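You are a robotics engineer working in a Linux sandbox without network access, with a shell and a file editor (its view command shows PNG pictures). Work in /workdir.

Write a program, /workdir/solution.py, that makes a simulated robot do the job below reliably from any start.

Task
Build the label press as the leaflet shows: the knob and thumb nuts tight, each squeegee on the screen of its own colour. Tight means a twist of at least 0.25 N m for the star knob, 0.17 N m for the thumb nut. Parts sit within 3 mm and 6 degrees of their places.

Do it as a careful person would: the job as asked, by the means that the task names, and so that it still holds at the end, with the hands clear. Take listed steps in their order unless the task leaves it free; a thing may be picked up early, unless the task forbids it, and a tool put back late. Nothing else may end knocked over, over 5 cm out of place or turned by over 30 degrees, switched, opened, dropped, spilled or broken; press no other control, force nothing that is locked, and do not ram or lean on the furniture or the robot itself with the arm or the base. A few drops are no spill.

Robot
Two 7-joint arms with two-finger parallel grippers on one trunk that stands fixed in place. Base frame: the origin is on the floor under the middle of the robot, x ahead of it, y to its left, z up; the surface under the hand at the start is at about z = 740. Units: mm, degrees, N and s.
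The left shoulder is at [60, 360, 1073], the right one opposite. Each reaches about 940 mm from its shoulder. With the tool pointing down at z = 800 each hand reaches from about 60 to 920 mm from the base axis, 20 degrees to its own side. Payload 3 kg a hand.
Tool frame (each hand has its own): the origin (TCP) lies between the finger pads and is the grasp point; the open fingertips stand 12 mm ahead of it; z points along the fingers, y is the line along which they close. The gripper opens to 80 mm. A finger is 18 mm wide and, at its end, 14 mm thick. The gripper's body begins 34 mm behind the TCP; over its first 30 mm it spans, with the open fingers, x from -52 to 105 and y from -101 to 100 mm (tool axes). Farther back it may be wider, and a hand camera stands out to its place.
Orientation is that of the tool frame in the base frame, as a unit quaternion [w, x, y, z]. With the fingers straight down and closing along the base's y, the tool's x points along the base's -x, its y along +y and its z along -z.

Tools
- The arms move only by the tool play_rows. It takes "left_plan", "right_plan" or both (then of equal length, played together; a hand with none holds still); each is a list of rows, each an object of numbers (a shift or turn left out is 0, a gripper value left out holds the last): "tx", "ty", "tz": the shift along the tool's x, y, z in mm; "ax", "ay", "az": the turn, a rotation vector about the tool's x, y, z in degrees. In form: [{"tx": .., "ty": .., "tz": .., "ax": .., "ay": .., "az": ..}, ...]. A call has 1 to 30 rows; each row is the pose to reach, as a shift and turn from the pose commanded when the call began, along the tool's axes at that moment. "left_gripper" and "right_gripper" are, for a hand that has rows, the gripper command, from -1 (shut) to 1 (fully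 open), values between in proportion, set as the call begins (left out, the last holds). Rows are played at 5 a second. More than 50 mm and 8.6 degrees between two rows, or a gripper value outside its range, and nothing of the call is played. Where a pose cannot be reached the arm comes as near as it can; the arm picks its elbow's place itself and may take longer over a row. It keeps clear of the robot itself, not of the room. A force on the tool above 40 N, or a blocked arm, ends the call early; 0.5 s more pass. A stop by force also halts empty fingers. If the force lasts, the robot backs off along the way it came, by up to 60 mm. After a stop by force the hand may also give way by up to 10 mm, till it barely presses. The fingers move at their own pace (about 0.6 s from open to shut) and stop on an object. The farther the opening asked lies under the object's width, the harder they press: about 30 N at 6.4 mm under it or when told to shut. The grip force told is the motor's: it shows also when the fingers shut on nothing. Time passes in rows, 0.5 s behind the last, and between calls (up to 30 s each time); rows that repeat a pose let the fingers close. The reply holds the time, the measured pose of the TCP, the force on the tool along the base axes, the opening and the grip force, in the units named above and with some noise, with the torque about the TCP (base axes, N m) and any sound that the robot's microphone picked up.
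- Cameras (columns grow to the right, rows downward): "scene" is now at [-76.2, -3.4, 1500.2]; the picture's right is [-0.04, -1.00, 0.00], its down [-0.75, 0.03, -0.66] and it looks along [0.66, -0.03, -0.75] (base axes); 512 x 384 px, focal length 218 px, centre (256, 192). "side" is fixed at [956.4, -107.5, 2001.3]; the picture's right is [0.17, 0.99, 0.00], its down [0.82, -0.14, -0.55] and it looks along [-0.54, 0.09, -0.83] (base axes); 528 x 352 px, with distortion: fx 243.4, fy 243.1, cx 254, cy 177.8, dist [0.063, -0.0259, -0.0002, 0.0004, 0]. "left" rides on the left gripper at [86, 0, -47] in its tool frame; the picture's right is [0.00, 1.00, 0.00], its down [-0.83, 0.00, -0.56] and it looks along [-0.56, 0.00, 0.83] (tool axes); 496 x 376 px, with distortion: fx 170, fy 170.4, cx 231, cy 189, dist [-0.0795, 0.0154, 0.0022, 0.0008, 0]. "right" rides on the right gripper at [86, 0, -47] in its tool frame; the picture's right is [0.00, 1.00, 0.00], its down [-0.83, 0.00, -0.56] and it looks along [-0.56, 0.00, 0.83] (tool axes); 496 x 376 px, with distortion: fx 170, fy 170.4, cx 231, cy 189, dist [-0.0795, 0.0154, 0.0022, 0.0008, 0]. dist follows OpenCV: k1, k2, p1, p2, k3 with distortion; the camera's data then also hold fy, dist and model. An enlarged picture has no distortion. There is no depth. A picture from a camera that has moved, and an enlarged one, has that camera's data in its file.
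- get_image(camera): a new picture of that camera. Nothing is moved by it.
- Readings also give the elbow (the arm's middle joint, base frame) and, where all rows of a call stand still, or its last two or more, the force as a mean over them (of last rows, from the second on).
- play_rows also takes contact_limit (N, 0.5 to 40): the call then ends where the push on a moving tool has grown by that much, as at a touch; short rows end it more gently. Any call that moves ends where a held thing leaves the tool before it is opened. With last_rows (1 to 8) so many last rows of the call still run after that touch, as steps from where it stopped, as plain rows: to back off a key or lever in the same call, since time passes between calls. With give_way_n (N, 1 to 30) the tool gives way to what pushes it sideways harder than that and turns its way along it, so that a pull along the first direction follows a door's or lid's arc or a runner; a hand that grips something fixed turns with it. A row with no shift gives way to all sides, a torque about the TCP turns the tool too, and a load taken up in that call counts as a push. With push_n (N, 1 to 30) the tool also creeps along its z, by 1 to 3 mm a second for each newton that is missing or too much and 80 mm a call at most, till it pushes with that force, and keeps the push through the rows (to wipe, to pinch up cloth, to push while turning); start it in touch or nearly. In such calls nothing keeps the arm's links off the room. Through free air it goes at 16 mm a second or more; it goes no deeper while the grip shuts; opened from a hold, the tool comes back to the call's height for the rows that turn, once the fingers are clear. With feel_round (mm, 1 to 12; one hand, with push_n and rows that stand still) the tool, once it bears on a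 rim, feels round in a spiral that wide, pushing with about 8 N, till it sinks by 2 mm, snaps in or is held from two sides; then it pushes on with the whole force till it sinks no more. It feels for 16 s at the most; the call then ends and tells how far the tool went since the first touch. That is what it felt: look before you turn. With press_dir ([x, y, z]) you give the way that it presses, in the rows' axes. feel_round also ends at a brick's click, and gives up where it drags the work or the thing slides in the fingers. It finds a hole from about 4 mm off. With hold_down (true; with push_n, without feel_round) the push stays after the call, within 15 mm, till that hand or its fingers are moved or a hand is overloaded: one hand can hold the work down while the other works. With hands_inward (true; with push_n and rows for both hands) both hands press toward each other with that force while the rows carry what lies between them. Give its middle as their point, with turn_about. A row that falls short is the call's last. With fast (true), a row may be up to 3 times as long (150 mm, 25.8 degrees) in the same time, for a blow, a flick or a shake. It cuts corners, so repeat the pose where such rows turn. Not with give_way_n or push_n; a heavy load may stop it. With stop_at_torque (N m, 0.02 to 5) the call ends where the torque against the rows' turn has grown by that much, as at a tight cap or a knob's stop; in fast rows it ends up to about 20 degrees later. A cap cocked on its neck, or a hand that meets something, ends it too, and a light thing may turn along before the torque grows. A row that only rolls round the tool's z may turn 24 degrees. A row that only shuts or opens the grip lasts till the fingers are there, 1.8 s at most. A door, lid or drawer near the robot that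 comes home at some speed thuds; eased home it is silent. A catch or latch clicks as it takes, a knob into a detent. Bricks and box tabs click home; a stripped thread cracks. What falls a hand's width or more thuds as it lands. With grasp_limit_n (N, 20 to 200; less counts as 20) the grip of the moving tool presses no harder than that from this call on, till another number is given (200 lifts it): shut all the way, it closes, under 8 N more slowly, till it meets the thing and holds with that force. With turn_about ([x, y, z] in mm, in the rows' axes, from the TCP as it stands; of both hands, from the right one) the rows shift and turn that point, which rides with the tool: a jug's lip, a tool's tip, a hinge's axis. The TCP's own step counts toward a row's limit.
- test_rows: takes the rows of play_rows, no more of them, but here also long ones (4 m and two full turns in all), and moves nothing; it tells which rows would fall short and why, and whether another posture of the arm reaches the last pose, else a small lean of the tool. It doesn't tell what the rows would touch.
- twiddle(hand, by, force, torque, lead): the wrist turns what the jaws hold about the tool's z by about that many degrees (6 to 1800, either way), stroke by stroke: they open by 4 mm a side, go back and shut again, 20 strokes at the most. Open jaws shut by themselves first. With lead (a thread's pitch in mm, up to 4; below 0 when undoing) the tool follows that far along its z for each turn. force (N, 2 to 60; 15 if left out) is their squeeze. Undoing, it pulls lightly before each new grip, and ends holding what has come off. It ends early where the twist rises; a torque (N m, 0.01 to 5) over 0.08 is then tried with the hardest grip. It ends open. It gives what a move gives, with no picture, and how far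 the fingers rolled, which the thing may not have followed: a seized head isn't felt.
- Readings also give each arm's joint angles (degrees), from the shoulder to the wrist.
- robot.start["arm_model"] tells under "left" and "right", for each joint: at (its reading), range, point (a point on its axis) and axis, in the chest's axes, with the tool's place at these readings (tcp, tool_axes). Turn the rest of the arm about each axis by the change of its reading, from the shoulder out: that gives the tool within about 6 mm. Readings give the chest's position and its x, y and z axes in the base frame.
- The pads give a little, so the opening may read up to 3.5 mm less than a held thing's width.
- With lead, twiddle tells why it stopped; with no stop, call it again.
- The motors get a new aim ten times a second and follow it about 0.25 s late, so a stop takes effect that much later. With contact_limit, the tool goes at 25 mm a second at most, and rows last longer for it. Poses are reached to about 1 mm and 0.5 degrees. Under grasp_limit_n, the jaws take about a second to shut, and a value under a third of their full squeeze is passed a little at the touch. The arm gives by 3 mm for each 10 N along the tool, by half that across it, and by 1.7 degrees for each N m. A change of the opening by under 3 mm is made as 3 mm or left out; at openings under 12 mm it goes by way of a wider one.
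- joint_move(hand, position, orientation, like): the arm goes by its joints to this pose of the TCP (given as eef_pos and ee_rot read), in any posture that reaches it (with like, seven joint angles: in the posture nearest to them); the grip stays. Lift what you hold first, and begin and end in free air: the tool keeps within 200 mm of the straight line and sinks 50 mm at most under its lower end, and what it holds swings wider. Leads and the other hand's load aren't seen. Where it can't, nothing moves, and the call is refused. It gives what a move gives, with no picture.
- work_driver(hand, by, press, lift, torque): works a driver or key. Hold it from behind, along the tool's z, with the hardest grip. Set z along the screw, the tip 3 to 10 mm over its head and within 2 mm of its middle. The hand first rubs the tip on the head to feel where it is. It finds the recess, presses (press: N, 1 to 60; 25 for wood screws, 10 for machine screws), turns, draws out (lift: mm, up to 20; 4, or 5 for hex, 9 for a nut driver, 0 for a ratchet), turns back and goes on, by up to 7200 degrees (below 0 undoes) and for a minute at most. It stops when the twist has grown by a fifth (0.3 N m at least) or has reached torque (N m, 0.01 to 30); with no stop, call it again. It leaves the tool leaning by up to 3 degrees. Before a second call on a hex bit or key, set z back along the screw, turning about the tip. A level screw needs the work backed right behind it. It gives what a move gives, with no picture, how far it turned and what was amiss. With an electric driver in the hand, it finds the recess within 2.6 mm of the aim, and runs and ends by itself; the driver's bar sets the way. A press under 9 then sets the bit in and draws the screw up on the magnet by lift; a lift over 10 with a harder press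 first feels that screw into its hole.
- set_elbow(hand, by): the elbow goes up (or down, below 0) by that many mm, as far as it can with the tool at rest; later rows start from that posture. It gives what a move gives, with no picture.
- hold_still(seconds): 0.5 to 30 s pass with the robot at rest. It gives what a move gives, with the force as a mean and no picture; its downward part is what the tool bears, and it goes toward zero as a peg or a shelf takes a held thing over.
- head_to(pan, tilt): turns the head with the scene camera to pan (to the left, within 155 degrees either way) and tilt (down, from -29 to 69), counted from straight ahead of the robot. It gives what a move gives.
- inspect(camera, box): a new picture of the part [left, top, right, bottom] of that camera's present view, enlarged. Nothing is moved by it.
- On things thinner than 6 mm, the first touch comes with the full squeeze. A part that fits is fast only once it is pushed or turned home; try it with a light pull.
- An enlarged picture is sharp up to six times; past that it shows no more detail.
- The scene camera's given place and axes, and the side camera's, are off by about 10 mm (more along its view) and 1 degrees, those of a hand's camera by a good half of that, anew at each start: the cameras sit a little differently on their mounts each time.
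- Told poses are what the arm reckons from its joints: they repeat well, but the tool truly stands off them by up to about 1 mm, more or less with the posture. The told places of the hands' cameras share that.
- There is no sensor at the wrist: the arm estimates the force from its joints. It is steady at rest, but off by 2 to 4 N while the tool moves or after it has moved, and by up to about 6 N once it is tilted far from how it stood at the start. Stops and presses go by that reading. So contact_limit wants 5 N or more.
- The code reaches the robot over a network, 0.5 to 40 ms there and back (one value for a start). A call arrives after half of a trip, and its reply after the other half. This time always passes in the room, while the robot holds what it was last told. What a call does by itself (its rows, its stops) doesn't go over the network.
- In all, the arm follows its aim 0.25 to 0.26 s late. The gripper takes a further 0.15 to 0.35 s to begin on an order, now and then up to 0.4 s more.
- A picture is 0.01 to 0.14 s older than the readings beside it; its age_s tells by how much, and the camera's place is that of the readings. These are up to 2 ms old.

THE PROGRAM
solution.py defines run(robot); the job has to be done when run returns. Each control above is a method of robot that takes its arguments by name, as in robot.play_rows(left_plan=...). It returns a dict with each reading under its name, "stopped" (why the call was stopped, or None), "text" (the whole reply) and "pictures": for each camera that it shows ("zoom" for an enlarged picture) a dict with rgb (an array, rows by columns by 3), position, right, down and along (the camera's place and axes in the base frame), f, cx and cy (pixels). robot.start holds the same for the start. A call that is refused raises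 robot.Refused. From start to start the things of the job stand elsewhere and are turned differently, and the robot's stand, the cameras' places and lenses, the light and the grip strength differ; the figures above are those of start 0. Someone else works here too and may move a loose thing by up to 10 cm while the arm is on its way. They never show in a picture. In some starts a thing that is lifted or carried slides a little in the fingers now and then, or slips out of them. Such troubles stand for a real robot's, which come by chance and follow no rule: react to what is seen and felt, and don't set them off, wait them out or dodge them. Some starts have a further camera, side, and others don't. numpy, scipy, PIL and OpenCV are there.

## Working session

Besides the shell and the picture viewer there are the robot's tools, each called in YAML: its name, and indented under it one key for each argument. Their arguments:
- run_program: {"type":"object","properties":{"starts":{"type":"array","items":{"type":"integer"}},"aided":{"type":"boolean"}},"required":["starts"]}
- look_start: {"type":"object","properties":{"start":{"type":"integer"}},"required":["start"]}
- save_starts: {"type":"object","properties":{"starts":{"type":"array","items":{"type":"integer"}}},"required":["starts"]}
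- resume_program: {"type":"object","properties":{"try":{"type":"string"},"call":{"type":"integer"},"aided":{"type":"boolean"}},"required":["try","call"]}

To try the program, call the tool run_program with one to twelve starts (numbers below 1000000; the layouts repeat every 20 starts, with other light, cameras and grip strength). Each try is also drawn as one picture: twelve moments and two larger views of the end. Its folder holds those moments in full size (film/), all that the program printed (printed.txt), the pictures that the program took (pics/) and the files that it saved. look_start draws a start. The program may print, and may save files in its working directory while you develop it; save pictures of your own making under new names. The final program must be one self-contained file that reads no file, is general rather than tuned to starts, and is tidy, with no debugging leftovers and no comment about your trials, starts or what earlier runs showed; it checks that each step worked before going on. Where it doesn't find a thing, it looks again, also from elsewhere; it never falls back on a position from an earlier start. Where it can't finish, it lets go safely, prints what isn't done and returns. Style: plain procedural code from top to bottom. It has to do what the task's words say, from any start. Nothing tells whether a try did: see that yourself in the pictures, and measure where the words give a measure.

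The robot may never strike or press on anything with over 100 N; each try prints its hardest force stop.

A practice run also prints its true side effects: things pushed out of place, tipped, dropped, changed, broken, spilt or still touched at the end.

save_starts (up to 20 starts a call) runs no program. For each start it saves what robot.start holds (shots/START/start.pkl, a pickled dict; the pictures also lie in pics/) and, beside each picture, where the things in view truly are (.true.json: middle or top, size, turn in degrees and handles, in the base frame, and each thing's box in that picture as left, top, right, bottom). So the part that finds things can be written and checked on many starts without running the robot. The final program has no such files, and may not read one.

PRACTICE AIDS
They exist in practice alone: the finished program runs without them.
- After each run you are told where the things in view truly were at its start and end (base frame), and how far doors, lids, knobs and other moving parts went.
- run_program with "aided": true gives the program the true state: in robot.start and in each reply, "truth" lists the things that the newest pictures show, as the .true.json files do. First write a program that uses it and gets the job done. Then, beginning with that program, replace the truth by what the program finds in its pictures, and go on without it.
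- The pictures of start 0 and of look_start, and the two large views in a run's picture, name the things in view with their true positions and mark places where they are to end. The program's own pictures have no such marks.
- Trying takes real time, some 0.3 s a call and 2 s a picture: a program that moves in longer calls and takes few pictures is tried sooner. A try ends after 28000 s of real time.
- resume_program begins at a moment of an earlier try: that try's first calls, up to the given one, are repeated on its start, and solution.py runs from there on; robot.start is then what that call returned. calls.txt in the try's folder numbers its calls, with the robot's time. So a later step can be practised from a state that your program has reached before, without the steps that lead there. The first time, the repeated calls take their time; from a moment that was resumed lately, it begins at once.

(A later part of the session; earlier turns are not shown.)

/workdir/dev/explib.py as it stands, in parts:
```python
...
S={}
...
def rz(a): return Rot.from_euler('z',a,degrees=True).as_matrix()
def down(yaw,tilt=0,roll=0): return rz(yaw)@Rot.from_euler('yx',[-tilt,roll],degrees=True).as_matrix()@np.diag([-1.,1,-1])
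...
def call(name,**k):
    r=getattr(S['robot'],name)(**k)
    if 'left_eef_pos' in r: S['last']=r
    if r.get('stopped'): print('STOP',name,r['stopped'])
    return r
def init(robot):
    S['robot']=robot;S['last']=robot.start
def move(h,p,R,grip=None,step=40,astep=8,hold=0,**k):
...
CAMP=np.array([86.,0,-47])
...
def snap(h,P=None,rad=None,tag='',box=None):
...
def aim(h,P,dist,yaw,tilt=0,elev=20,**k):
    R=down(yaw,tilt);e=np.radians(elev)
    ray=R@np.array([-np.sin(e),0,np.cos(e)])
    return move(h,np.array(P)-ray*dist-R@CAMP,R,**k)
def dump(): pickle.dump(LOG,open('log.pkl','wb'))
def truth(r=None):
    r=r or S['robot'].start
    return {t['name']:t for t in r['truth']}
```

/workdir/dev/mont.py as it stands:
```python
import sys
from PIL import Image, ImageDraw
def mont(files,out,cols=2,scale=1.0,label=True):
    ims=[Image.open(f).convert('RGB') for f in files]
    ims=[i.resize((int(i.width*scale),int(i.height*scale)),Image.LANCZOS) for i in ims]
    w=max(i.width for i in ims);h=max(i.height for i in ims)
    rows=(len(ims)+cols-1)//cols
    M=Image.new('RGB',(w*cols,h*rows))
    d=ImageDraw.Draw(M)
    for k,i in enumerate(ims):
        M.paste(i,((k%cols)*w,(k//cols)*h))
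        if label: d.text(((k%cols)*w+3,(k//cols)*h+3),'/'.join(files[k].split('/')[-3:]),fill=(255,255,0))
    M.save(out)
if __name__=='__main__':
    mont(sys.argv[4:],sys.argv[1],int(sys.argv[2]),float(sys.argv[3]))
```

View /workdir/dev/m.png

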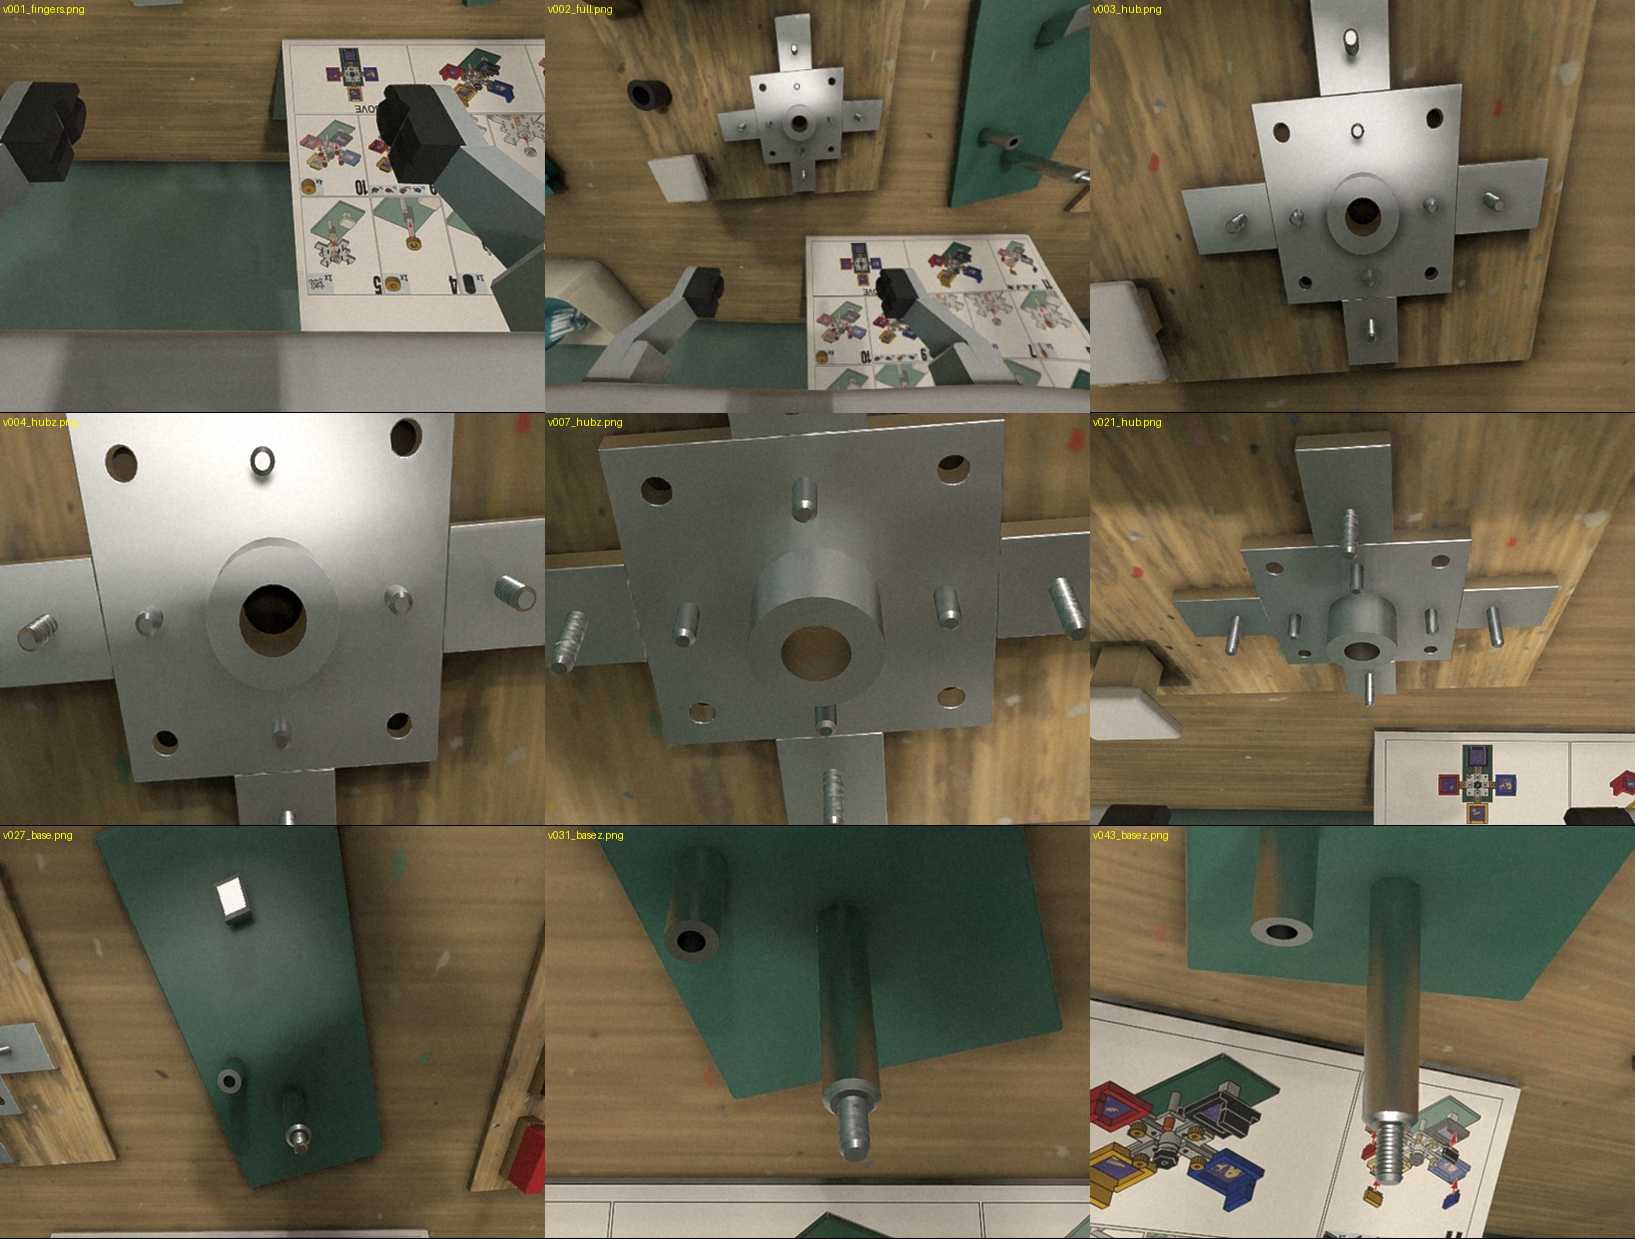

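```bash
cd /workdir; cat > dev/ba.py <<'E'
import pickle,sys,cv2,numpy as np
from scipy.spatial.transform import Rotation as Rot
from scipy.optimize import least_squares
def told(p):
    C=np.array([p['right'],p['down'],p['along']]).T
    u,_,v=np.linalg.svd(C);return np.array(p['position'],float),u@v
def norm(p,uv):
    uv=np.asarray(uv,float)
    K=np.array([[p['f'],0,p['cx']-OFF],[0,p.get('fy',p['f']),p['cy']-OFF],[0,0,1]])
    if 'dist' in p: return cv2.undistortPointsIter(uv.reshape(-1,1,2),K,np.array(p['dist'],float),None,None,(3,30,1e-9)).reshape(-1,2)
    return (uv-K[:2,2])/np.diag(K)[:2]
OFF=0.5
def cam(p,x):
    c,C=told(p);return c+C@x[:3],C@Rot.from_rotvec(x[3:6],degrees=True).as_matrix()
def rays(p,x,n):
    c,C=cam(p,x);d=np.c_[n,np.ones(len(n))]@C.T
    return c,d/np.linalg.norm(d,axis=1)[:,None]
def tri(c1,d1,c2,d2):
    n=np.cross(d1,d2);nn=np.linalg.norm(n,axis=1);n=n/nn[:,None]
    gap=n@(c2-c1)
    t1=np.einsum('ij,ij->i',np.cross(c2-c1,d2),n)/nn
    t2=np.einsum('ij,ij->i',np.cross(c2-c1,d1),n)/nn
    return gap,(c1+d1*t1[:,None]+c2+d2*t2[:,None])/2,nn
def ortho(p,x,z,cen,half,res):
    c,C=cam(p,x)
    g=np.arange(-half,half,res)
    X,Y=np.meshgrid(cen[0]-g,cen[1]-g,indexing='ij')
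    uv=proj(p,x,np.c_[X.ravel(),Y.ravel(),np.full(X.size,z)]).astype(np.float32)
    return cv2.remap(p['rgb'],uv[:,0].reshape(X.shape),uv[:,1].reshape(X.shape),cv2.INTER_CUBIC),X,Y,uv.reshape(*X.shape,2)
def proj(p,x,P):
    c,C=cam(p,x);v=(np.asarray(P,float)-c)@C;n=v[:,:2]/np.maximum(v[:,2:],1e-3)
    if 'dist' in p:
        k1,k2,p1,p2,_=p['dist'];a,b=n.T;r=a*a+b*b;k=1+k1*r+k2*r*r
        n=np.c_[a*k+2*p1*a*b+p2*(r+2*a*a),b*k+p1*(r+2*b*b)+2*p2*a*b]
    return n*[p['f'],p.get('fy',p['f'])]+[p['cx']-OFF,p['cy']-OFF]
def calibrate(pics,verbose=True):
    sift=cv2.SIFT_create(contrastThreshold=0.01)
    F=[]
    for p in pics:
        c,C=told(p);r=C@np.array([(248-p['cx'])/p['f'],(150-p['cy'])/p['f'],1]);cen=c+r*(745-c[2])/r[2]
        o,X,Y,uv=ortho(p,np.zeros(6),745,cen,230,0.7)
        m=((uv[...,0]>6)&(uv[...,0]<490)&(uv[...,1]>6)&(uv[...,1]<370)).astype(np.uint8)
        m=cv2.erode(m,np.ones((15,15),np.uint8))
        k,d=sift.detectAndCompute(cv2.cvtColor(o,cv2.COLOR_RGB2GRAY),m)
        xy=np.array([q.pt for q in k])-0.25
        W=np.c_[cen[0]+230-xy[:,1]*0.7,cen[1]+230-xy[:,0]*0.7,np.full(len(xy),745)]
        F.append((norm(p,proj(p,np.zeros(6),W)),d,W))
    M=[]
    for i in range(len(pics)):
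        for j in range(i):
            if np.linalg.norm(pics[i]['position']-pics[j]['position'])<10: continue
            m=cv2.BFMatcher().knnMatch(F[i][1],F[j][1],k=2)
            m=np.array([(a.queryIdx,a.trainIdx) for a,b in m if a.distance<0.75*b.distance and np.linalg.norm(F[i][2][a.queryIdx]-F[j][2][a.trainIdx])<25])
            if len(m)>8: M.append([i,j,F[i][0][m[:,0]],F[j][0][m[:,1]]])
    def res(x,full=False):
        out=[];PP=[]
        for i,j,a,b in M:
            g,P,nn=tri(*rays(pics[i],x,a),*rays(pics[j],x,b));out.append(g);PP.append(P[nn>0.3])
        return (out,np.vstack(PP)) if full else np.concatenate(out)
    x=np.zeros(6)
    for s in (2,0.7,0.3): x=least_squares(res,x,loss='cauchy',f_scale=s).x
    out,P=res(x,True)
    if verbose:
        print('x',x.round(3),'n',len(P),'mad',np.median(np.abs(np.concatenate(out))))
        print('pair medians rms',np.sqrt(np.mean([np.median(o)**2 for o in out])))
        hh,e=np.histogram(P[:,2],np.arange(734,760,0.5));print([(float(a),int(b)) for a,b in zip(e,hh) if b>hh.max()*0.1])
    return x
if __name__=='__main__':
    L=pickle.load(open(sys.argv[1],'rb'))
    for OFF in (0.5,0):
        for tags in (['full'],['hub','base']):
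            print(OFF,tags);calibrate([l['pic'] for l in L if l['tag'] in tags])
    for l in L[:12]:
        c,C=told(l['pic']);p,R=l['pose'];print((R.T@(c-p)).round(2),Rot.from_matrix(R.T@C).as_euler('zyx',degrees=True).round(2),l['pic']['f'],l['pic']['cx'],l['pic']['cy'],l['box'])
E
python3 dev/ba.py runs/004_start0/log.pkl
```

```text
0.5 ['full']
x [-1.515  3.11   3.57  -0.191  0.216 -0.364] n 1717 mad 0.559087716723993
pair medians rms 0.3936643483032256
[(739.0, 32), (739.5, 36), (740.0, 64), (740.5, 91), (741.0, 81), (741.5, 51), (742.0, 31), (747.0, 26), (747.5, 34), (748.0, 37), (748.5, 66), (749.0, 107), (749.5, 155), (750.0, 160), (750.5, 96), (751.0, 67), (751.5, 48), (752.0, 38), (752.5, 21), (753.0, 21), (755.5, 21), (756.0, 22), (756.5, 31), (757.0, 22), (757.5, 17)]
0.5 ['hub', 'base']
x [-1.373  2.573  5.411 -0.114  0.193 -0.373] n 1796 mad 0.36074769726502587
pair medians rms 0.39804695642284277
[(738.5, 43), (739.0, 56), (747.0, 109), (747.5, 278), (748.0, 358), (748.5, 254), (749.0, 95), (749.5, 55)]
0 ['full']
x [-1.116  3.209  3.49  -0.336  0.287 -0.361] n 1683 mad 0.6109533972544231
pair medians rms 0.5287154286212513
[(739.0, 32), (739.5, 36), (740.0, 72), (740.5, 86), (741.0, 81), (741.5, 51), (742.0, 25), (742.5, 21), (746.5, 15), (747.0, 30), (747.5, 34), (748.0, 41), (748.5, 67), (749.0, 109), (749.5, 141), (750.0, 139), (750.5, 89), (751.0, 56), (751.5, 50), (752.0, 31), (752.5, 19), (753.0, 15), (753.5, 17), (755.0, 15), (755.5, 15), (756.0, 15), (756.5, 21), (757.0, 27), (757.5, 23), (758.0, 17)]
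0 ['hub', 'base']
x [-1.263  2.64   5.283 -0.188  0.243 -0.393] n 1831 mad 0.3595841290639436
pair medians rms 0.4878183056290712
[(739.0, 56), (747.0, 84), (747.5, 222), (748.0, 387), (748.5, 308), (749.0, 134), (749.5, 77), (750.0, 47)]
[ 85.89   1.9  -47.76] [ 9.004e+01 -3.428e+01  1.000e-02] 170.0 231.0 189.0 None
[ 86.09   2.1  -47.86] [ 9.003e+01 -3.430e+01  2.000e-02] 318.8 208.7 -29.2 [130, 215, 370, 376]
[ 85.99   1.41 -47.86] [ 9.000e+01 -3.423e+01 -3.000e-02] 170.0 231.0 189.0 None
[ 85.89   1.61 -46.96] [ 8.998e+01 -3.419e+01 -4.000e-02] 361.0 247.5 362.0 [125, 34, 338, 195]
[ 86.09   1.41 -46.96] [ 8.998e+01 -3.425e+01 -6.000e-02] 669.8 246.4 493.6 [173, 70, 290, 159]
[ 85.92   1.58 -47.38] [ 90.08 -34.28   0.12] 170.0 231.0 189.0 None
[ 85.72   1.68 -47.78] [ 90.07 -34.22   0.12] 431.5 251.2 183.0 [136, 120, 324, 262]
[ 85.82   1.88 -47.87] [ 90.05 -34.15   0.14] 808.7 250.6 178.3 [179, 152, 282, 230]
[ 84.47   0.97 -47.56] [ 9.000e+01 -3.422e+01 -1.000e-02] 170.0 231.0 189.0 None
[ 84.74   1.04 -47.46] [ 9.012e+01 -3.423e+01  8.000e-02] 385.2 248.5 254.7 [128, 84, 334, 240]
[ 84.68   0.74 -47.76] [ 90.21 -34.24   0.16] 726.7 250.3 306.6 [174, 119, 287, 205]
[ 84.41  -0.93 -47.94] [ 8.997e+01 -3.426e+01  1.000e-02] 170.0 231.0 189.0 None
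```

```bash
cd /workdir; python3 - <<'E'
import sys;sys.path.insert(0,'dev')
from ba import *
L=pickle.load(open('runs/004_start0/log.pkl','rb'))
np.set_printoptions(suppress=True,linewidth=150)
for l in L[1::3]:
    c,C=told(l['pic']);p,R=l['pose'];print(p.round(),(c-p-R@[86,0,-47]).round(2),(R.T@(c-p)).round(2))
for s in range(8):
    d=pickle.load(open(f'/workdir/shots/{s}/start.pkl','rb'))
    o=[]
    for h in('left','right'):
        q=d[h+'_ee_rot'];R=Rot.from_quat(q[1:]+q[:1]).as_matrix();c,C=told(d['pictures'][h]);p=np.array(d[h+'_eef_pos'])
        o+=[(R.T@(c-p)).round(1),(np.array(d['arm_model'][h]['tcp'])+[0,0,1073]-p).round(1)]
    print(s,*o,d['pictures']['right']['dist'],d['pictures']['right']['cx'])
E
```

```text
[ 592. -328. 1042.] [-0.09  2.11  0.86] [ 86.09   2.1  -47.86]
[ 723. -267.  937.] [-0.09  1.41 -0.04] [ 86.09   1.41 -46.96]
[ 625. -267.  906.] [0.17 1.87 0.89] [ 85.82   1.88 -47.87]
[ 674. -273.  909.] [0.02 1.51 0.75] [ 84.68   0.74 -47.76]
[ 680. -273.  910.] [-0.1   1.44  1.04] [ 84.71  -0.64 -48.04]
[ 667. -267.  916.] [-0.4   1.58  0.6 ] [ 85.6   -1.58 -47.6 ]
[ 675. -260.  909.] [-0.23  1.57  0.76] [ 87.56   0.33 -47.76]
[ 587. -267.  884.] [0.07 1.77 0.95] [ 85.52   1.77 -47.83]
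[ 733. -236.  903.] [-0.12  2.    1.85] [ 85.78   1.79 -49.04]
[706.  -7. 960.] [-0.5   2.28  0.73] [ 86.51   2.28 -47.73]
[596.  -8. 946.] [1.29 1.83 1.74] [ 84.7    1.81 -48.75]
[653. -20. 950.] [0.14 1.94 0.8 ] [ 84.25   0.86 -47.79]
[668. -20. 951.] [-0.75  1.74  0.45] [ 84.12  -0.23 -47.45]
[649.   4. 950.] [-0.43  1.73  1.27] [ 87.6    0.79 -48.28]
[550. -70. 914.] [-0.32  1.53  0.24] [ 85.44   1.48 -46.97]
0 [ 85.8   0.1 -47. ] [ 0.2  0.2 -0.2] [ 85.8   2.  -47.8] [0.2 0.2 0. ] [-0.0795  0.0154  0.0022  0.0008  0.    ] 231.0
1 [ 85.8   0.  -47.2] [-0.1  0.1  0. ] [ 85.9  -1.5 -48.1] [0.3 0.  0.1] [-0.0795  0.0154  0.0022  0.0008  0.    ] 231.0
2 [ 85.8   0.2 -47.2] [0.1 0.2 0. ] [ 87.3  -1.5 -46.8] [-0.3  0.1 -0.1] [-0.0795  0.0154  0.0022  0.0008  0.    ] 231.0
3 [ 86.    0.1 -47.2] [-0.2  0.1  0. ] [ 87.2   0.4 -47.6] [ 0.   0.1 -0.2] [-0.0795  0.0154  0.0022  0.0008  0.    ] 231.0
4 [ 86.1   0.1 -47.2] [-0.4  0.3 -0.1] [ 84.1   0.  -47.9] [-0.1  0.1 -0.1] [-0.0795  0.0154  0.0022  0.0008  0.    ] 231.0
5 [ 86.1  -0.3 -47.1] [-0.2  0.1  0. ] [ 86.7  -1.4 -47.8] [0.2 0.1 0.1] [-0.0795  0.0154  0.0022  0.0008  0.    ] 231.0
6 [ 86.    0.1 -47.4] [-0.1  0.1 -0.1] [ 84.5   0.1 -47.7] [-0.1  0.1 -0.1] [-0.0795  0.0154  0.0022  0.0008  0.    ] 231.0
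7 [ 85.8  -0.2 -47.2] [0. 0. 0.] [ 84.1   0.4 -48.1] [0.1 0.  0.2] [-0.0795  0.0154  0.0022  0.0008  0.    ] 231.0
```

```bash
cd /workdir; python3 - <<'E'
s=open('dev/explib.py').read()
s=s.replace("S={}\n","S={}\n_f=open('out.txt','w')\nimport builtins\ndef print(*a): builtins.print(*a,file=_f,flush=True)\n")
s=s.replace("    return move(h,np.array(P)-ray*dist-R@CAMP,R,**k)","    move(h,np.array(P)-ray*dist-R@CAMP,R,**k);return call('hold_still',seconds=1.0)")
open('dev/explib.py','w').write(s)
E
cat > dev/e2.py <<'E'
def rep(h,tag):
    r=S['last'];print(tag,r['clock'],r[h+'_eef_pos'],r[h+'_ee_rot'],r[h+'_wrist_force'],r[h+'_torque'])
def run(robot):
    init(robot)
    T=truth()
    C={k:np.array(v['centre']) for k,v in T.items()}
    h='right'
    move(h,[600,-250,930],down(20));rep(h,'moved')
    for i in range(4): call('hold_still',seconds=0.5);rep(h,'hold')
    for i in range(5): call('play_rows',right_plan=[dict(tx=0.3)]);rep(h,'tx.3')
    for i in range(3): call('play_rows',right_plan=[dict(tx=0)]);rep(h,'tx0')
    for i in range(5): call('play_rows',right_plan=[dict(ty=0.3)]*2);rep(h,'ty.3')
    for i in range(3): call('play_rows',right_plan=[dict(tz=-0.5)]*2);rep(h,'tz-.5')
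    for i in range(3): call('play_rows',right_plan=[dict(ax=0.2)]*2);rep(h,'ax.2')
    print(S['last']['text'])
    for i in range(2): call('hold_still',seconds=2);rep(h,'hold')
    hub=C['cross hub'];Rb=rz(T['cross hub']['yaw'])
    nut=hub+Rb@[-25,-207,-7]
    for yaw,tilt,elev,d in [(0,0,5,200),(0,15,35,230),(90,0,30,220),(170,0,30,220),(90,0,10,220),(-60,0,30,220)]:
        P=hub+Rb@[45,-130,-5]
        aim(h,P,d,yaw,tilt,elev)
        snap(h,tag='full');snap(h,P,90,'board')
        for n in ['brass ring','white collar','star knob','lock pin','spacer tube']: snap(h,C[n],30,n.split()[1])
        snap(h,hub+Rb@[35,-207,-7],25,'nut')
    for yaw,tilt,elev,d in [(0,0,5,200),(0,25,40,220),(70,15,45,200),(-30,10,45,200)]:
        P=C['label platen'];aim(h,P,d,yaw,tilt,elev);snap(h,P,90,'board');snap(h,P,45,'platen')
    move(h,[550,-300,950],down(0))
    for g in (80,40,0):
        move(h,[550,-300,950],down(0),grip=g,hold=6);snap(h,tag='full');snap(h,box=[130,225,330,376],tag=f'fing{g}')
    h='left'
    for yaw,tilt,elev,d in [(0,0,5,220),(0,20,35,240),(-90,0,30,220),(-170,0,30,220),(-90,0,10,220),(60,0,30,220)]:
        P=C['blue label screen'];aim(h,P,d,yaw,tilt,elev)
        snap(h,tag='full');snap(h,P,90,'blue');snap(h,P+[-55,-6,10],40,'slot');snap(h,P+[50,5,-10],35,'tab');snap(h,C['blue label squeegee'],40,'sq')
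    dump()
E
cat dev/explib.py dev/e2.py > solution.py
```

```text
(no output)
```

run_program:
  starts: [0]
  aided: true

```text
start 0: the program ran to its end; ended at 111 s after 154 calls; force stops 0; side effects: none; picture: runs/005_start0/film.png
truly, at the start (base frame, mm): press base middle [660.0, -7.0, 793.0], turned -72.0 degrees; label platen middle [737.0, -408.0, 771.0], turned -85.0 degrees; spacer tube middle [648.0, -425.0, 764.0], turned -85.0 degrees; brass ring middle [544.0, -213.0, 754.0], turned -85.0 degrees; white collar middle [550.0, -283.0, 753.0], turned -85.0 degrees; cross hub middle [677.0, -267.0, 764.0], turned -85.0 degrees; lock pin middle [568.0, -432.0, 774.0], turned -85.0 degrees; black label screen middle [693.0, 423.0, 762.0], turned -84.0 degrees; black label squeegee middle [674.0, 206.0, 769.0], turned 6.0 degrees; red label screen middle [706.0, 306.0, 762.0], turned -84.0 degrees; red label squeegee middle [753.0, 215.0, 769.0], turned 6.0 degrees; yellow label screen middle [528.0, 405.0, 762.0], turned -84.0 degrees; yellow label squeegee middle [515.0, 188.0, 769.0], turned 6.0 degrees; blue label screen middle [541.0, 288.0, 762.0], turned -84.0 degrees; blue label squeegee middle [594.0, 197.0, 769.0], turned 6.0 degrees; star knob middle [552.0, -358.0, 759.0], turned -85.0 degrees
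truly, at the end (base frame, mm): press base middle [660.0, -7.0, 793.0], turned -72.0 degrees; label platen middle [737.0, -408.0, 771.0], turned -85.0 degrees; spacer tube middle [648.0, -425.0, 764.0], turned -85.0 degrees; brass ring middle [544.0, -213.0, 754.0], turned -85.0 degrees; white collar middle [550.0, -283.0, 753.0], turned -85.0 degrees; cross hub middle [677.0, -267.0, 764.0], turned -85.0 degrees; lock pin middle [568.0, -432.0, 774.0], turned -85.0 degrees; black label screen middle [693.0, 423.0, 762.0], turned -84.0 degrees; black label squeegee middle [674.0, 206.0, 769.0], turned 6.0 degrees; red label screen middle [706.0, 306.0, 762.0], turned -84.0 degrees; red label squeegee middle [753.0, 215.0, 769.0], turned 6.0 degrees; yellow label screen middle [528.0, 405.0, 762.0], turned -84.0 degrees; yellow label squeegee middle [515.0, 188.0, 769.0], turned 6.0 degrees; blue label screen middle [541.0, 288.0, 762.0], turned -84.0 degrees; blue label squeegee middle [594.0, 197.0, 769.0], turned 6.0 degrees; star knob middle [552.0, -358.0, 759.0], turned -85.0 degrees
```

```bash
cd /workdir; d=$(ls -d runs/*|tail -1); echo $d; cat $d/out.txt | cut -c1-150 | head -48; ls $d | grep '^v' | tr '\n' ' ' | sed 's/.png//g'
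```

```text
runs/005_start0
right move err [-0.2  0.1 -0.1] [0.21 0.15 0.04] F [-1.0, -0.8, 0.2] w 80.0 q [5.8, 11.7, 5.7, 126.1, -1.5, 42.4, -7.5] 1.4
moved 1.4 [599.8, -249.9, 929.9] [-0.001, -0.174, 0.985, 0.002] [-1.0, -0.8, 0.2] [0.18, -0.13, 0.06]
hold 2.4 [600.0, -249.8, 930.4] [0.0, -0.173, 0.985, 0.002] [-0.9, -0.4, -0.3] [0.09, -0.13, 0.04]
hold 3.4 [600.0, -249.8, 930.3] [0.0, -0.173, 0.985, 0.002] [-1.0, -0.5, -0.3] [0.11, -0.12, 0.05]
hold 4.3 [600.0, -249.8, 930.3] [0.0, -0.173, 0.985, 0.002] [-0.9, -0.6, -0.3] [0.11, -0.12, 0.05]
hold 5.3 [600.0, -249.8, 930.3] [0.0, -0.173, 0.985, 0.002] [-1.0, -0.5, -0.4] [0.12, -0.13, 0.05]
tx.3 6.1 [600.0, -249.8, 930.3] [0.0, -0.173, 0.985, 0.002] [-1.0, -0.5, -0.4] [0.11, -0.12, 0.04]
tx.3 6.8 [600.0, -249.8, 930.3] [0.0, -0.173, 0.985, 0.002] [-0.9, -0.5, -0.3] [0.11, -0.12, 0.05]
tx.3 7.5 [599.0, -249.8, 930.5] [0.0, -0.173, 0.985, 0.002] [-0.7, -0.5, -0.5] [0.1, -0.11, 0.05]
tx.3 8.2 [599.0, -249.8, 930.5] [0.0, -0.173, 0.985, 0.002] [-0.7, -0.5, -0.4] [0.11, -0.11, 0.06]
tx.3 8.9 [599.0, -249.8, 930.5] [0.0, -0.173, 0.985, 0.002] [-0.8, -0.5, -0.5] [0.11, -0.12, 0.05]
tx0 9.6 [599.0, -249.8, 930.5] [0.0, -0.173, 0.985, 0.002] [-0.9, -0.2, -0.4] [0.08, -0.13, 0.05]
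tx0 10.3 [599.0, -249.8, 930.5] [0.0, -0.173, 0.985, 0.002] [-0.7, -0.4, -0.5] [0.11, -0.13, 0.04]
tx0 11.1 [599.0, -249.8, 930.5] [0.0, -0.173, 0.985, 0.002] [-0.8, -0.4, -0.4] [0.1, -0.12, 0.05]
ty.3 12.0 [599.0, -249.8, 930.5] [0.0, -0.173, 0.985, 0.002] [-0.8, -0.3, -0.5] [0.09, -0.13, 0.04]
ty.3 12.9 [599.0, -249.8, 930.5] [0.0, -0.173, 0.985, 0.002] [-0.7, -0.4, -0.4] [0.09, -0.11, 0.05]
ty.3 13.8 [597.9, -249.9, 930.4] [0.0, -0.173, 0.985, 0.002] [-0.6, -0.6, -0.4] [0.09, -0.07, -0.01]
ty.3 14.7 [598.0, -249.9, 930.4] [0.0, -0.173, 0.985, 0.002] [-0.6, -0.5, -0.6] [0.1, -0.06, 0.0]
ty.3 15.6 [598.2, -248.7, 930.2] [0.0, -0.173, 0.985, 0.002] [-0.3, -0.5, -0.2] [0.06, -0.03, 0.03]
tz-.5 16.5 [598.2, -248.8, 930.2] [0.0, -0.173, 0.985, 0.002] [-0.4, -0.5, -0.2] [0.06, -0.04, 0.03]
tz-.5 17.4 [598.2, -248.8, 930.2] [0.0, -0.173, 0.985, 0.002] [-0.3, -0.5, -0.2] [0.05, -0.01, 0.03]
tz-.5 18.3 [597.9, -248.8, 931.5] [0.0, -0.173, 0.985, 0.002] [-0.5, -0.5, 0.0] [0.06, -0.03, 0.08]
ax.2 19.2 [597.9, -248.7, 931.5] [-0.001, -0.173, 0.985, -0.003] [-0.3, 0.1, -0.2] [0.08, -0.03, 0.04]
ax.2 20.2 [597.9, -248.7, 931.5] [-0.001, -0.173, 0.985, -0.002] [-0.3, 0.0, -0.3] [0.1, -0.04, 0.04]
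ax.2 21.1 [597.9, -248.7, 931.5] [-0.001, -0.173, 0.985, -0.002] [-0.3, 0.0, -0.2] [0.09, -0.03, 0.05]
clock: 21.1
left_eef_pos: [532.2, 261.6, 1068.2]
left_ee_rot: [0.0, 0.0, 1.0, 0.0]
left_wrist_force: [0.1, 0.0, -0.2]
left_torque: [0.02, -0.03, 0.09]
left_gripper_width: 80.0
left_finger_force: 0.1
left_joint angles: [6.0, -10.9, 5.5, 131.3, 1.2, 59.5, 10.8]
left_elbow: [80.0, 350.1, 1398.9]
right_eef_pos: [597.9, -248.7, 931.5]
right_ee_rot: [-0.001, -0.173, 0.985, -0.002]
right_wrist_force: [-0.3, 0.0, -0.2]
right_torque: [0.09, -0.03, 0.05]
right_gripper_width: 80.0
right_finger_force: 0.0
right_joint angles: [6.1, 11.3, 5.7, 126.4, -2.1, 42.6, -6.7]
right_elbow: [201.2, -337.0, 1367.1]
right joints allow a turn about the tool's z of: [130.0, -210.0]
chest position: [0.0, 0.1, 1073.0]
chest axes: [[1.0, 0.0, 0.0], [0.0, 1.0, 0.0], [0.0, 0.0, 1.0]]
head pan, tilt: [-2.2, 48.9]
hold 23.6 [597.9, -248.7, 931.5] [-0.001, -0.173, 0.985, -0.002] [-0.3, 0.1, -0.3] [0.1, -0.02, 0.04]
hold 26.1 [597.9, -248.7, 931.5] [-0.001, -0.173, 0.985, -0.002] [-0.2, 0.0, -0.3] [0.1, -0.02, 0.03]
v000_full v001_board v002_ring v003_collar v004_knob v005_pin v006_tube v007_nut v008_full v009_board v010_ring v011_collar v012_knob v013_pin v014_tube v015_nut v016_full v017_board v018_ring v019_collar v020_knob v021_pin v022_tube v023_nut v024_full v025_board v026_ring v027_collar v028_knob v029_pin v030_tube v031_nut v032_full v033_board v034_ring v035_collar v036_knob v037_pin v038_tube v039_nut v040_full v041_board v042_ring v043_collar v044_knob v045_pin v046_tube v047_nut v048_board v049_platen v050_board v051_platen v052_board v053_platen v054_board v055_platen v056_full v057_fing80 v058_full v059_fing40 v060_full v061_fing0 v062_full v063_blue v064_slot v065_tab v066_sq v067_full v068_blue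 v069_slot v070_tab v071_sq v072_full v073_blue v074_slot v075_tab v076_sq v077_full v078_blue v079_slot v080_tab v081_sq v082_full v083_blue v084_slot v085_tab v086_sq v087_full v088_blue v089_slot v090_tab v091_sq 
```

```bash
cd /workdir/runs/005_start0; python3 ../../dev/mont.py ../../dev/m.png 4 0.85 v002*.png v003*.png v004*.png v005*.png v014*.png v012*.png v013*.png v015*.png v051*.png v053*.png v059*.png v061*.png v063*.png v069*.png v070*.png v076*.png; cd ../..;  python3 - <<'E'
import sys;sys.path.insert(0,'dev')
from ba import *
np.set_printoptions(suppress=True,linewidth=150)
L=pickle.load(open('runs/005_start0/log.pkl','rb'))
last=None
for l in L:
    c,C=told(l['pic']);p,R=l['pose']
    if last is None or np.linalg.norm(p-last)>5: print(l['h'],p.round(1),(c-p-R@[86,0,-47]).round(2),Rot.from_matrix(R@np.diag([-1,1,-1])).as_rotvec(degrees=True).round(2))
    last=p
for h in('left','right'):
    calibrate([l['pic'] for l in L if l['h']==h and l['tag'] in('board','blue')])
    calibrate([l['pic'] for l in L if l['h']==h and l['tag'] in('full',)])
E
```

```text
right [ 620.7 -323.7  911.9] [-0.11  1.8   0.97] [-0.46 -0.11  0.11]
right [ 470.9 -323.2  883.1] [-0.04  1.68  1.16] [  0.   -15.06   0.11]
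right [ 550.7 -346.8  902.4] [-0.2   2.23  1.21] [ 0.13 -0.51 90.  ]
right [ 574.9 -327.6  902.6] [-0.17  1.66  0.68] [ -0.17   0.51 169.79]
right [ 551.6 -275.1  929. ] [-0.14  1.77  0.72] [ 0.25  0.13 90.16]
right [ 539.8 -302.8  902.7] [-0.47  1.49  0.74] [ -0.12  -0.12 -60.  ]
right [ 805.3 -408.2  922.2] [-0.09  1.61  0.63] [ 0.34  0.11 -0.11]
right [ 635.8 -407.8  857.8] [-0.3   1.53  0.88] [ -0.12 -24.96   0.12]
right [ 710.4 -480.9  848.8] [-0.29  1.7   0.83] [  9.05 -13.21  69.62]
right [ 675.2 -373.4  853.2] [0.25 1.34 0.91] [ -2.67  -9.86 -30.06]
right [ 550.4 -300.6  950.1] [-0.29  1.87  0.66] [0.   0.23 0.11]
left [607.8 288.1 933.9] [ 0.1 -0.1  0.1] [0. 0. 0.]
left [441.4 288.2 885.2] [0.1  0.17 0.51] [ -0.23 -20.04   0.  ]
left [540.7 311.8 905. ] [ 0.06 -0.03  0.38] [  0.25  -0.13 -90.16]
left [565.3 292.6 905.6] [-0.13 -0.07  0.13] [  -0.34    0.17 -169.79]
left [541.3 240.1 931.9] [-0.34 -0.1   0.3 ] [ -0.    -0.   -90.16]
left [528.4 267.2 905.5] [-0.07  0.31  0.24] [ 0.12 -0.12 60.  ]
x [-6.639 -4.828 12.997 -0.366  0.441  0.094] n 1166 mad 0.17671355893600035
pair medians rms 0.06794060235798946
[(749.0, 161), (749.5, 431), (750.0, 200), (750.5, 118), (751.0, 89)]
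x [-6.55  -5.243 14.178 -0.275  0.421  0.106] n 710 mad 0.314874842970051
pair medians rms 0.09883314713704255
[(739.5, 25), (747.5, 30), (748.0, 87), (748.5, 148), (749.0, 102), (749.5, 96), (750.0, 52), (750.5, 19)]
x [-1.2    1.542  4.72  -0.364  0.178 -0.356] n 977 mad 0.31408041506929074
pair medians rms 0.31046530539176603
[(747.5, 51), (748.0, 210), (748.5, 297), (749.0, 136), (749.5, 81)]
x [-1.355  1.994  5.029 -0.202  0.247 -0.457] n 1318 mad 0.490399594346611
pair medians rms 0.2066525816247807
[(737.5, 18), (738.0, 19), (738.5, 20), (739.0, 31), (739.5, 28), (740.0, 21), (745.5, 22), (746.0, 32), (746.5, 53), (747.0, 104), (747.5, 137), (748.0, 170), (748.5, 134), (749.0, 114), (749.5, 60), (750.0, 32), (750.5, 23), (751.0, 18)]
```

View /workdir/dev/m.png

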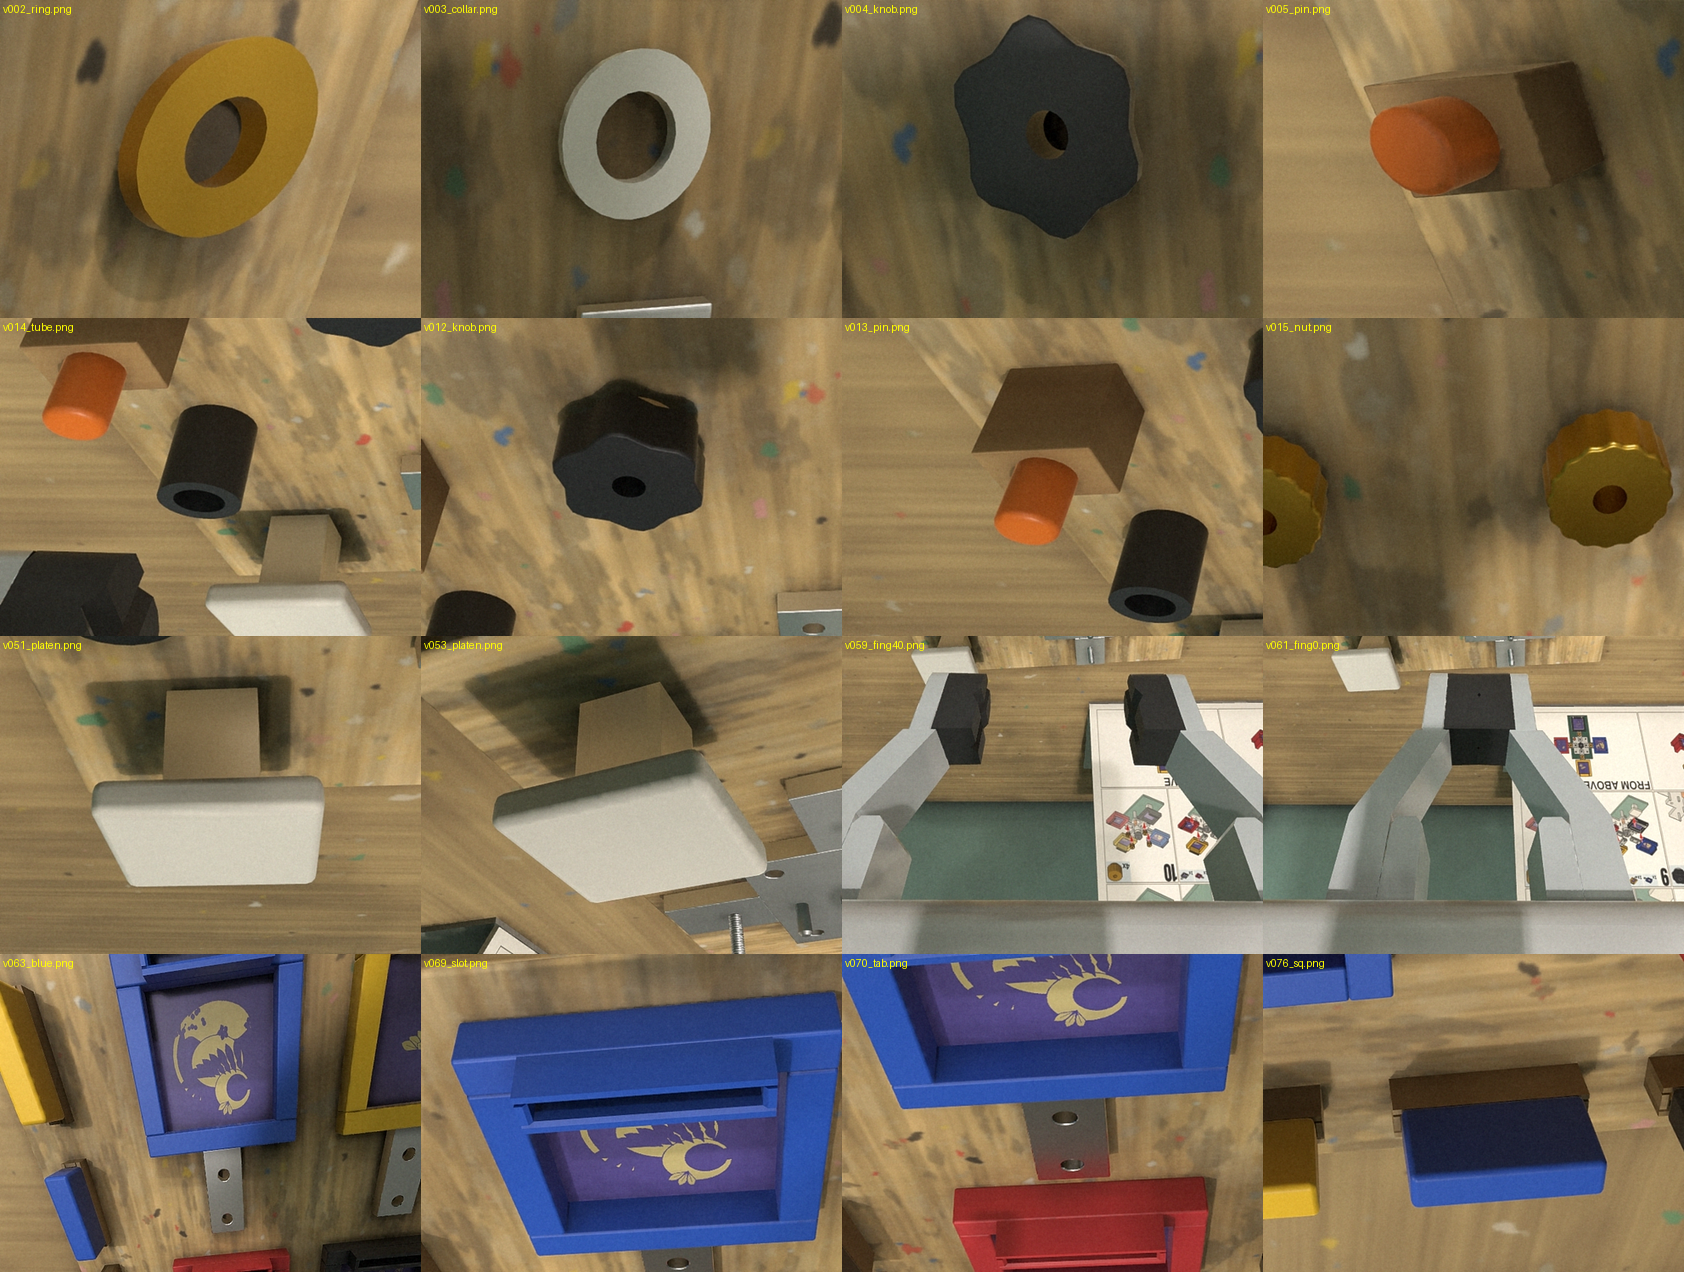

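```bash
cd /workdir; cat > dev/orth.py <<'E'
import sys;sys.path.insert(0,'/workdir/dev')
from ba import *
from PIL import Image,ImageDraw
XR=np.array([-1.3,2.0,5.0,-0.2,0.2,-0.37]);XL=np.array([-6.6,-4.9,13.4,-0.35,0.43,0.1])
def plane(l,O,U,V,ur,vr,res,grid=10):
    x=XR if l['h']=='right' else XL
    u=np.arange(ur[0],ur[1],res);v=np.arange(vr[1],vr[0],-res)
    A,B=np.meshgrid(u,v);P=np.array(O)+A.ravel()[:,None]*U+B.ravel()[:,None]*V
    uv=proj(l['pic'],x,P).astype(np.float32)
    o=cv2.remap(l['pic']['rgb'],uv[:,0].reshape(A.shape),uv[:,1].reshape(A.shape),cv2.INTER_CUBIC)
    im=Image.fromarray(o);d=ImageDraw.Draw(im,'RGBA')
    for a in np.arange(np.ceil(ur[0]/grid)*grid,ur[1],grid):
        X=(a-ur[0])/res;d.line([X,0,X,len(v)],fill=(0,255,255,70));d.text((X+1,0),str(int(a)),fill=(255,255,0))
    for b in np.arange(np.ceil(vr[0]/grid)*grid,vr[1],grid):
        Y=(vr[1]-b)/res;d.line([0,Y,len(u),Y],fill=(0,255,255,70));d.text((0,Y),str(int(b)),fill=(255,255,0))
    return im
def rz(a): return Rot.from_euler('z',a,degrees=True).as_matrix()
def row(ims,out):
    M=Image.new('RGB',(sum(i.width for i in ims),max(i.height for i in ims)));x=0
    for i in ims: M.paste(i,(x,0));x+=i.width
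    M.save(out)
L4=pickle.load(open('/workdir/runs/004_start0/log.pkl','rb'));L5=pickle.load(open('/workdir/runs/005_start0/log.pkl','rb'))
E
python3 - <<'E'
import sys;sys.path.insert(0,'/workdir/dev')
from orth import *
Rb=rz(-72);Rh=rz(-85);Rs=rz(-84)
row([plane(L4[26],[660,-7,750],Rb[:,0],Rb[:,1],(-80,80),(-140,140),0.35),plane(L4[3],[677,-267,757],Rh[:,0],Rh[:,1],(-100,100),(-100,100),0.28),plane(L5[83],[541,288,765],Rs[:,0],Rs[:,1],(-55,55),(-80,80),0.2)],'dev/m.png')
E
```

```text
(no output)
```

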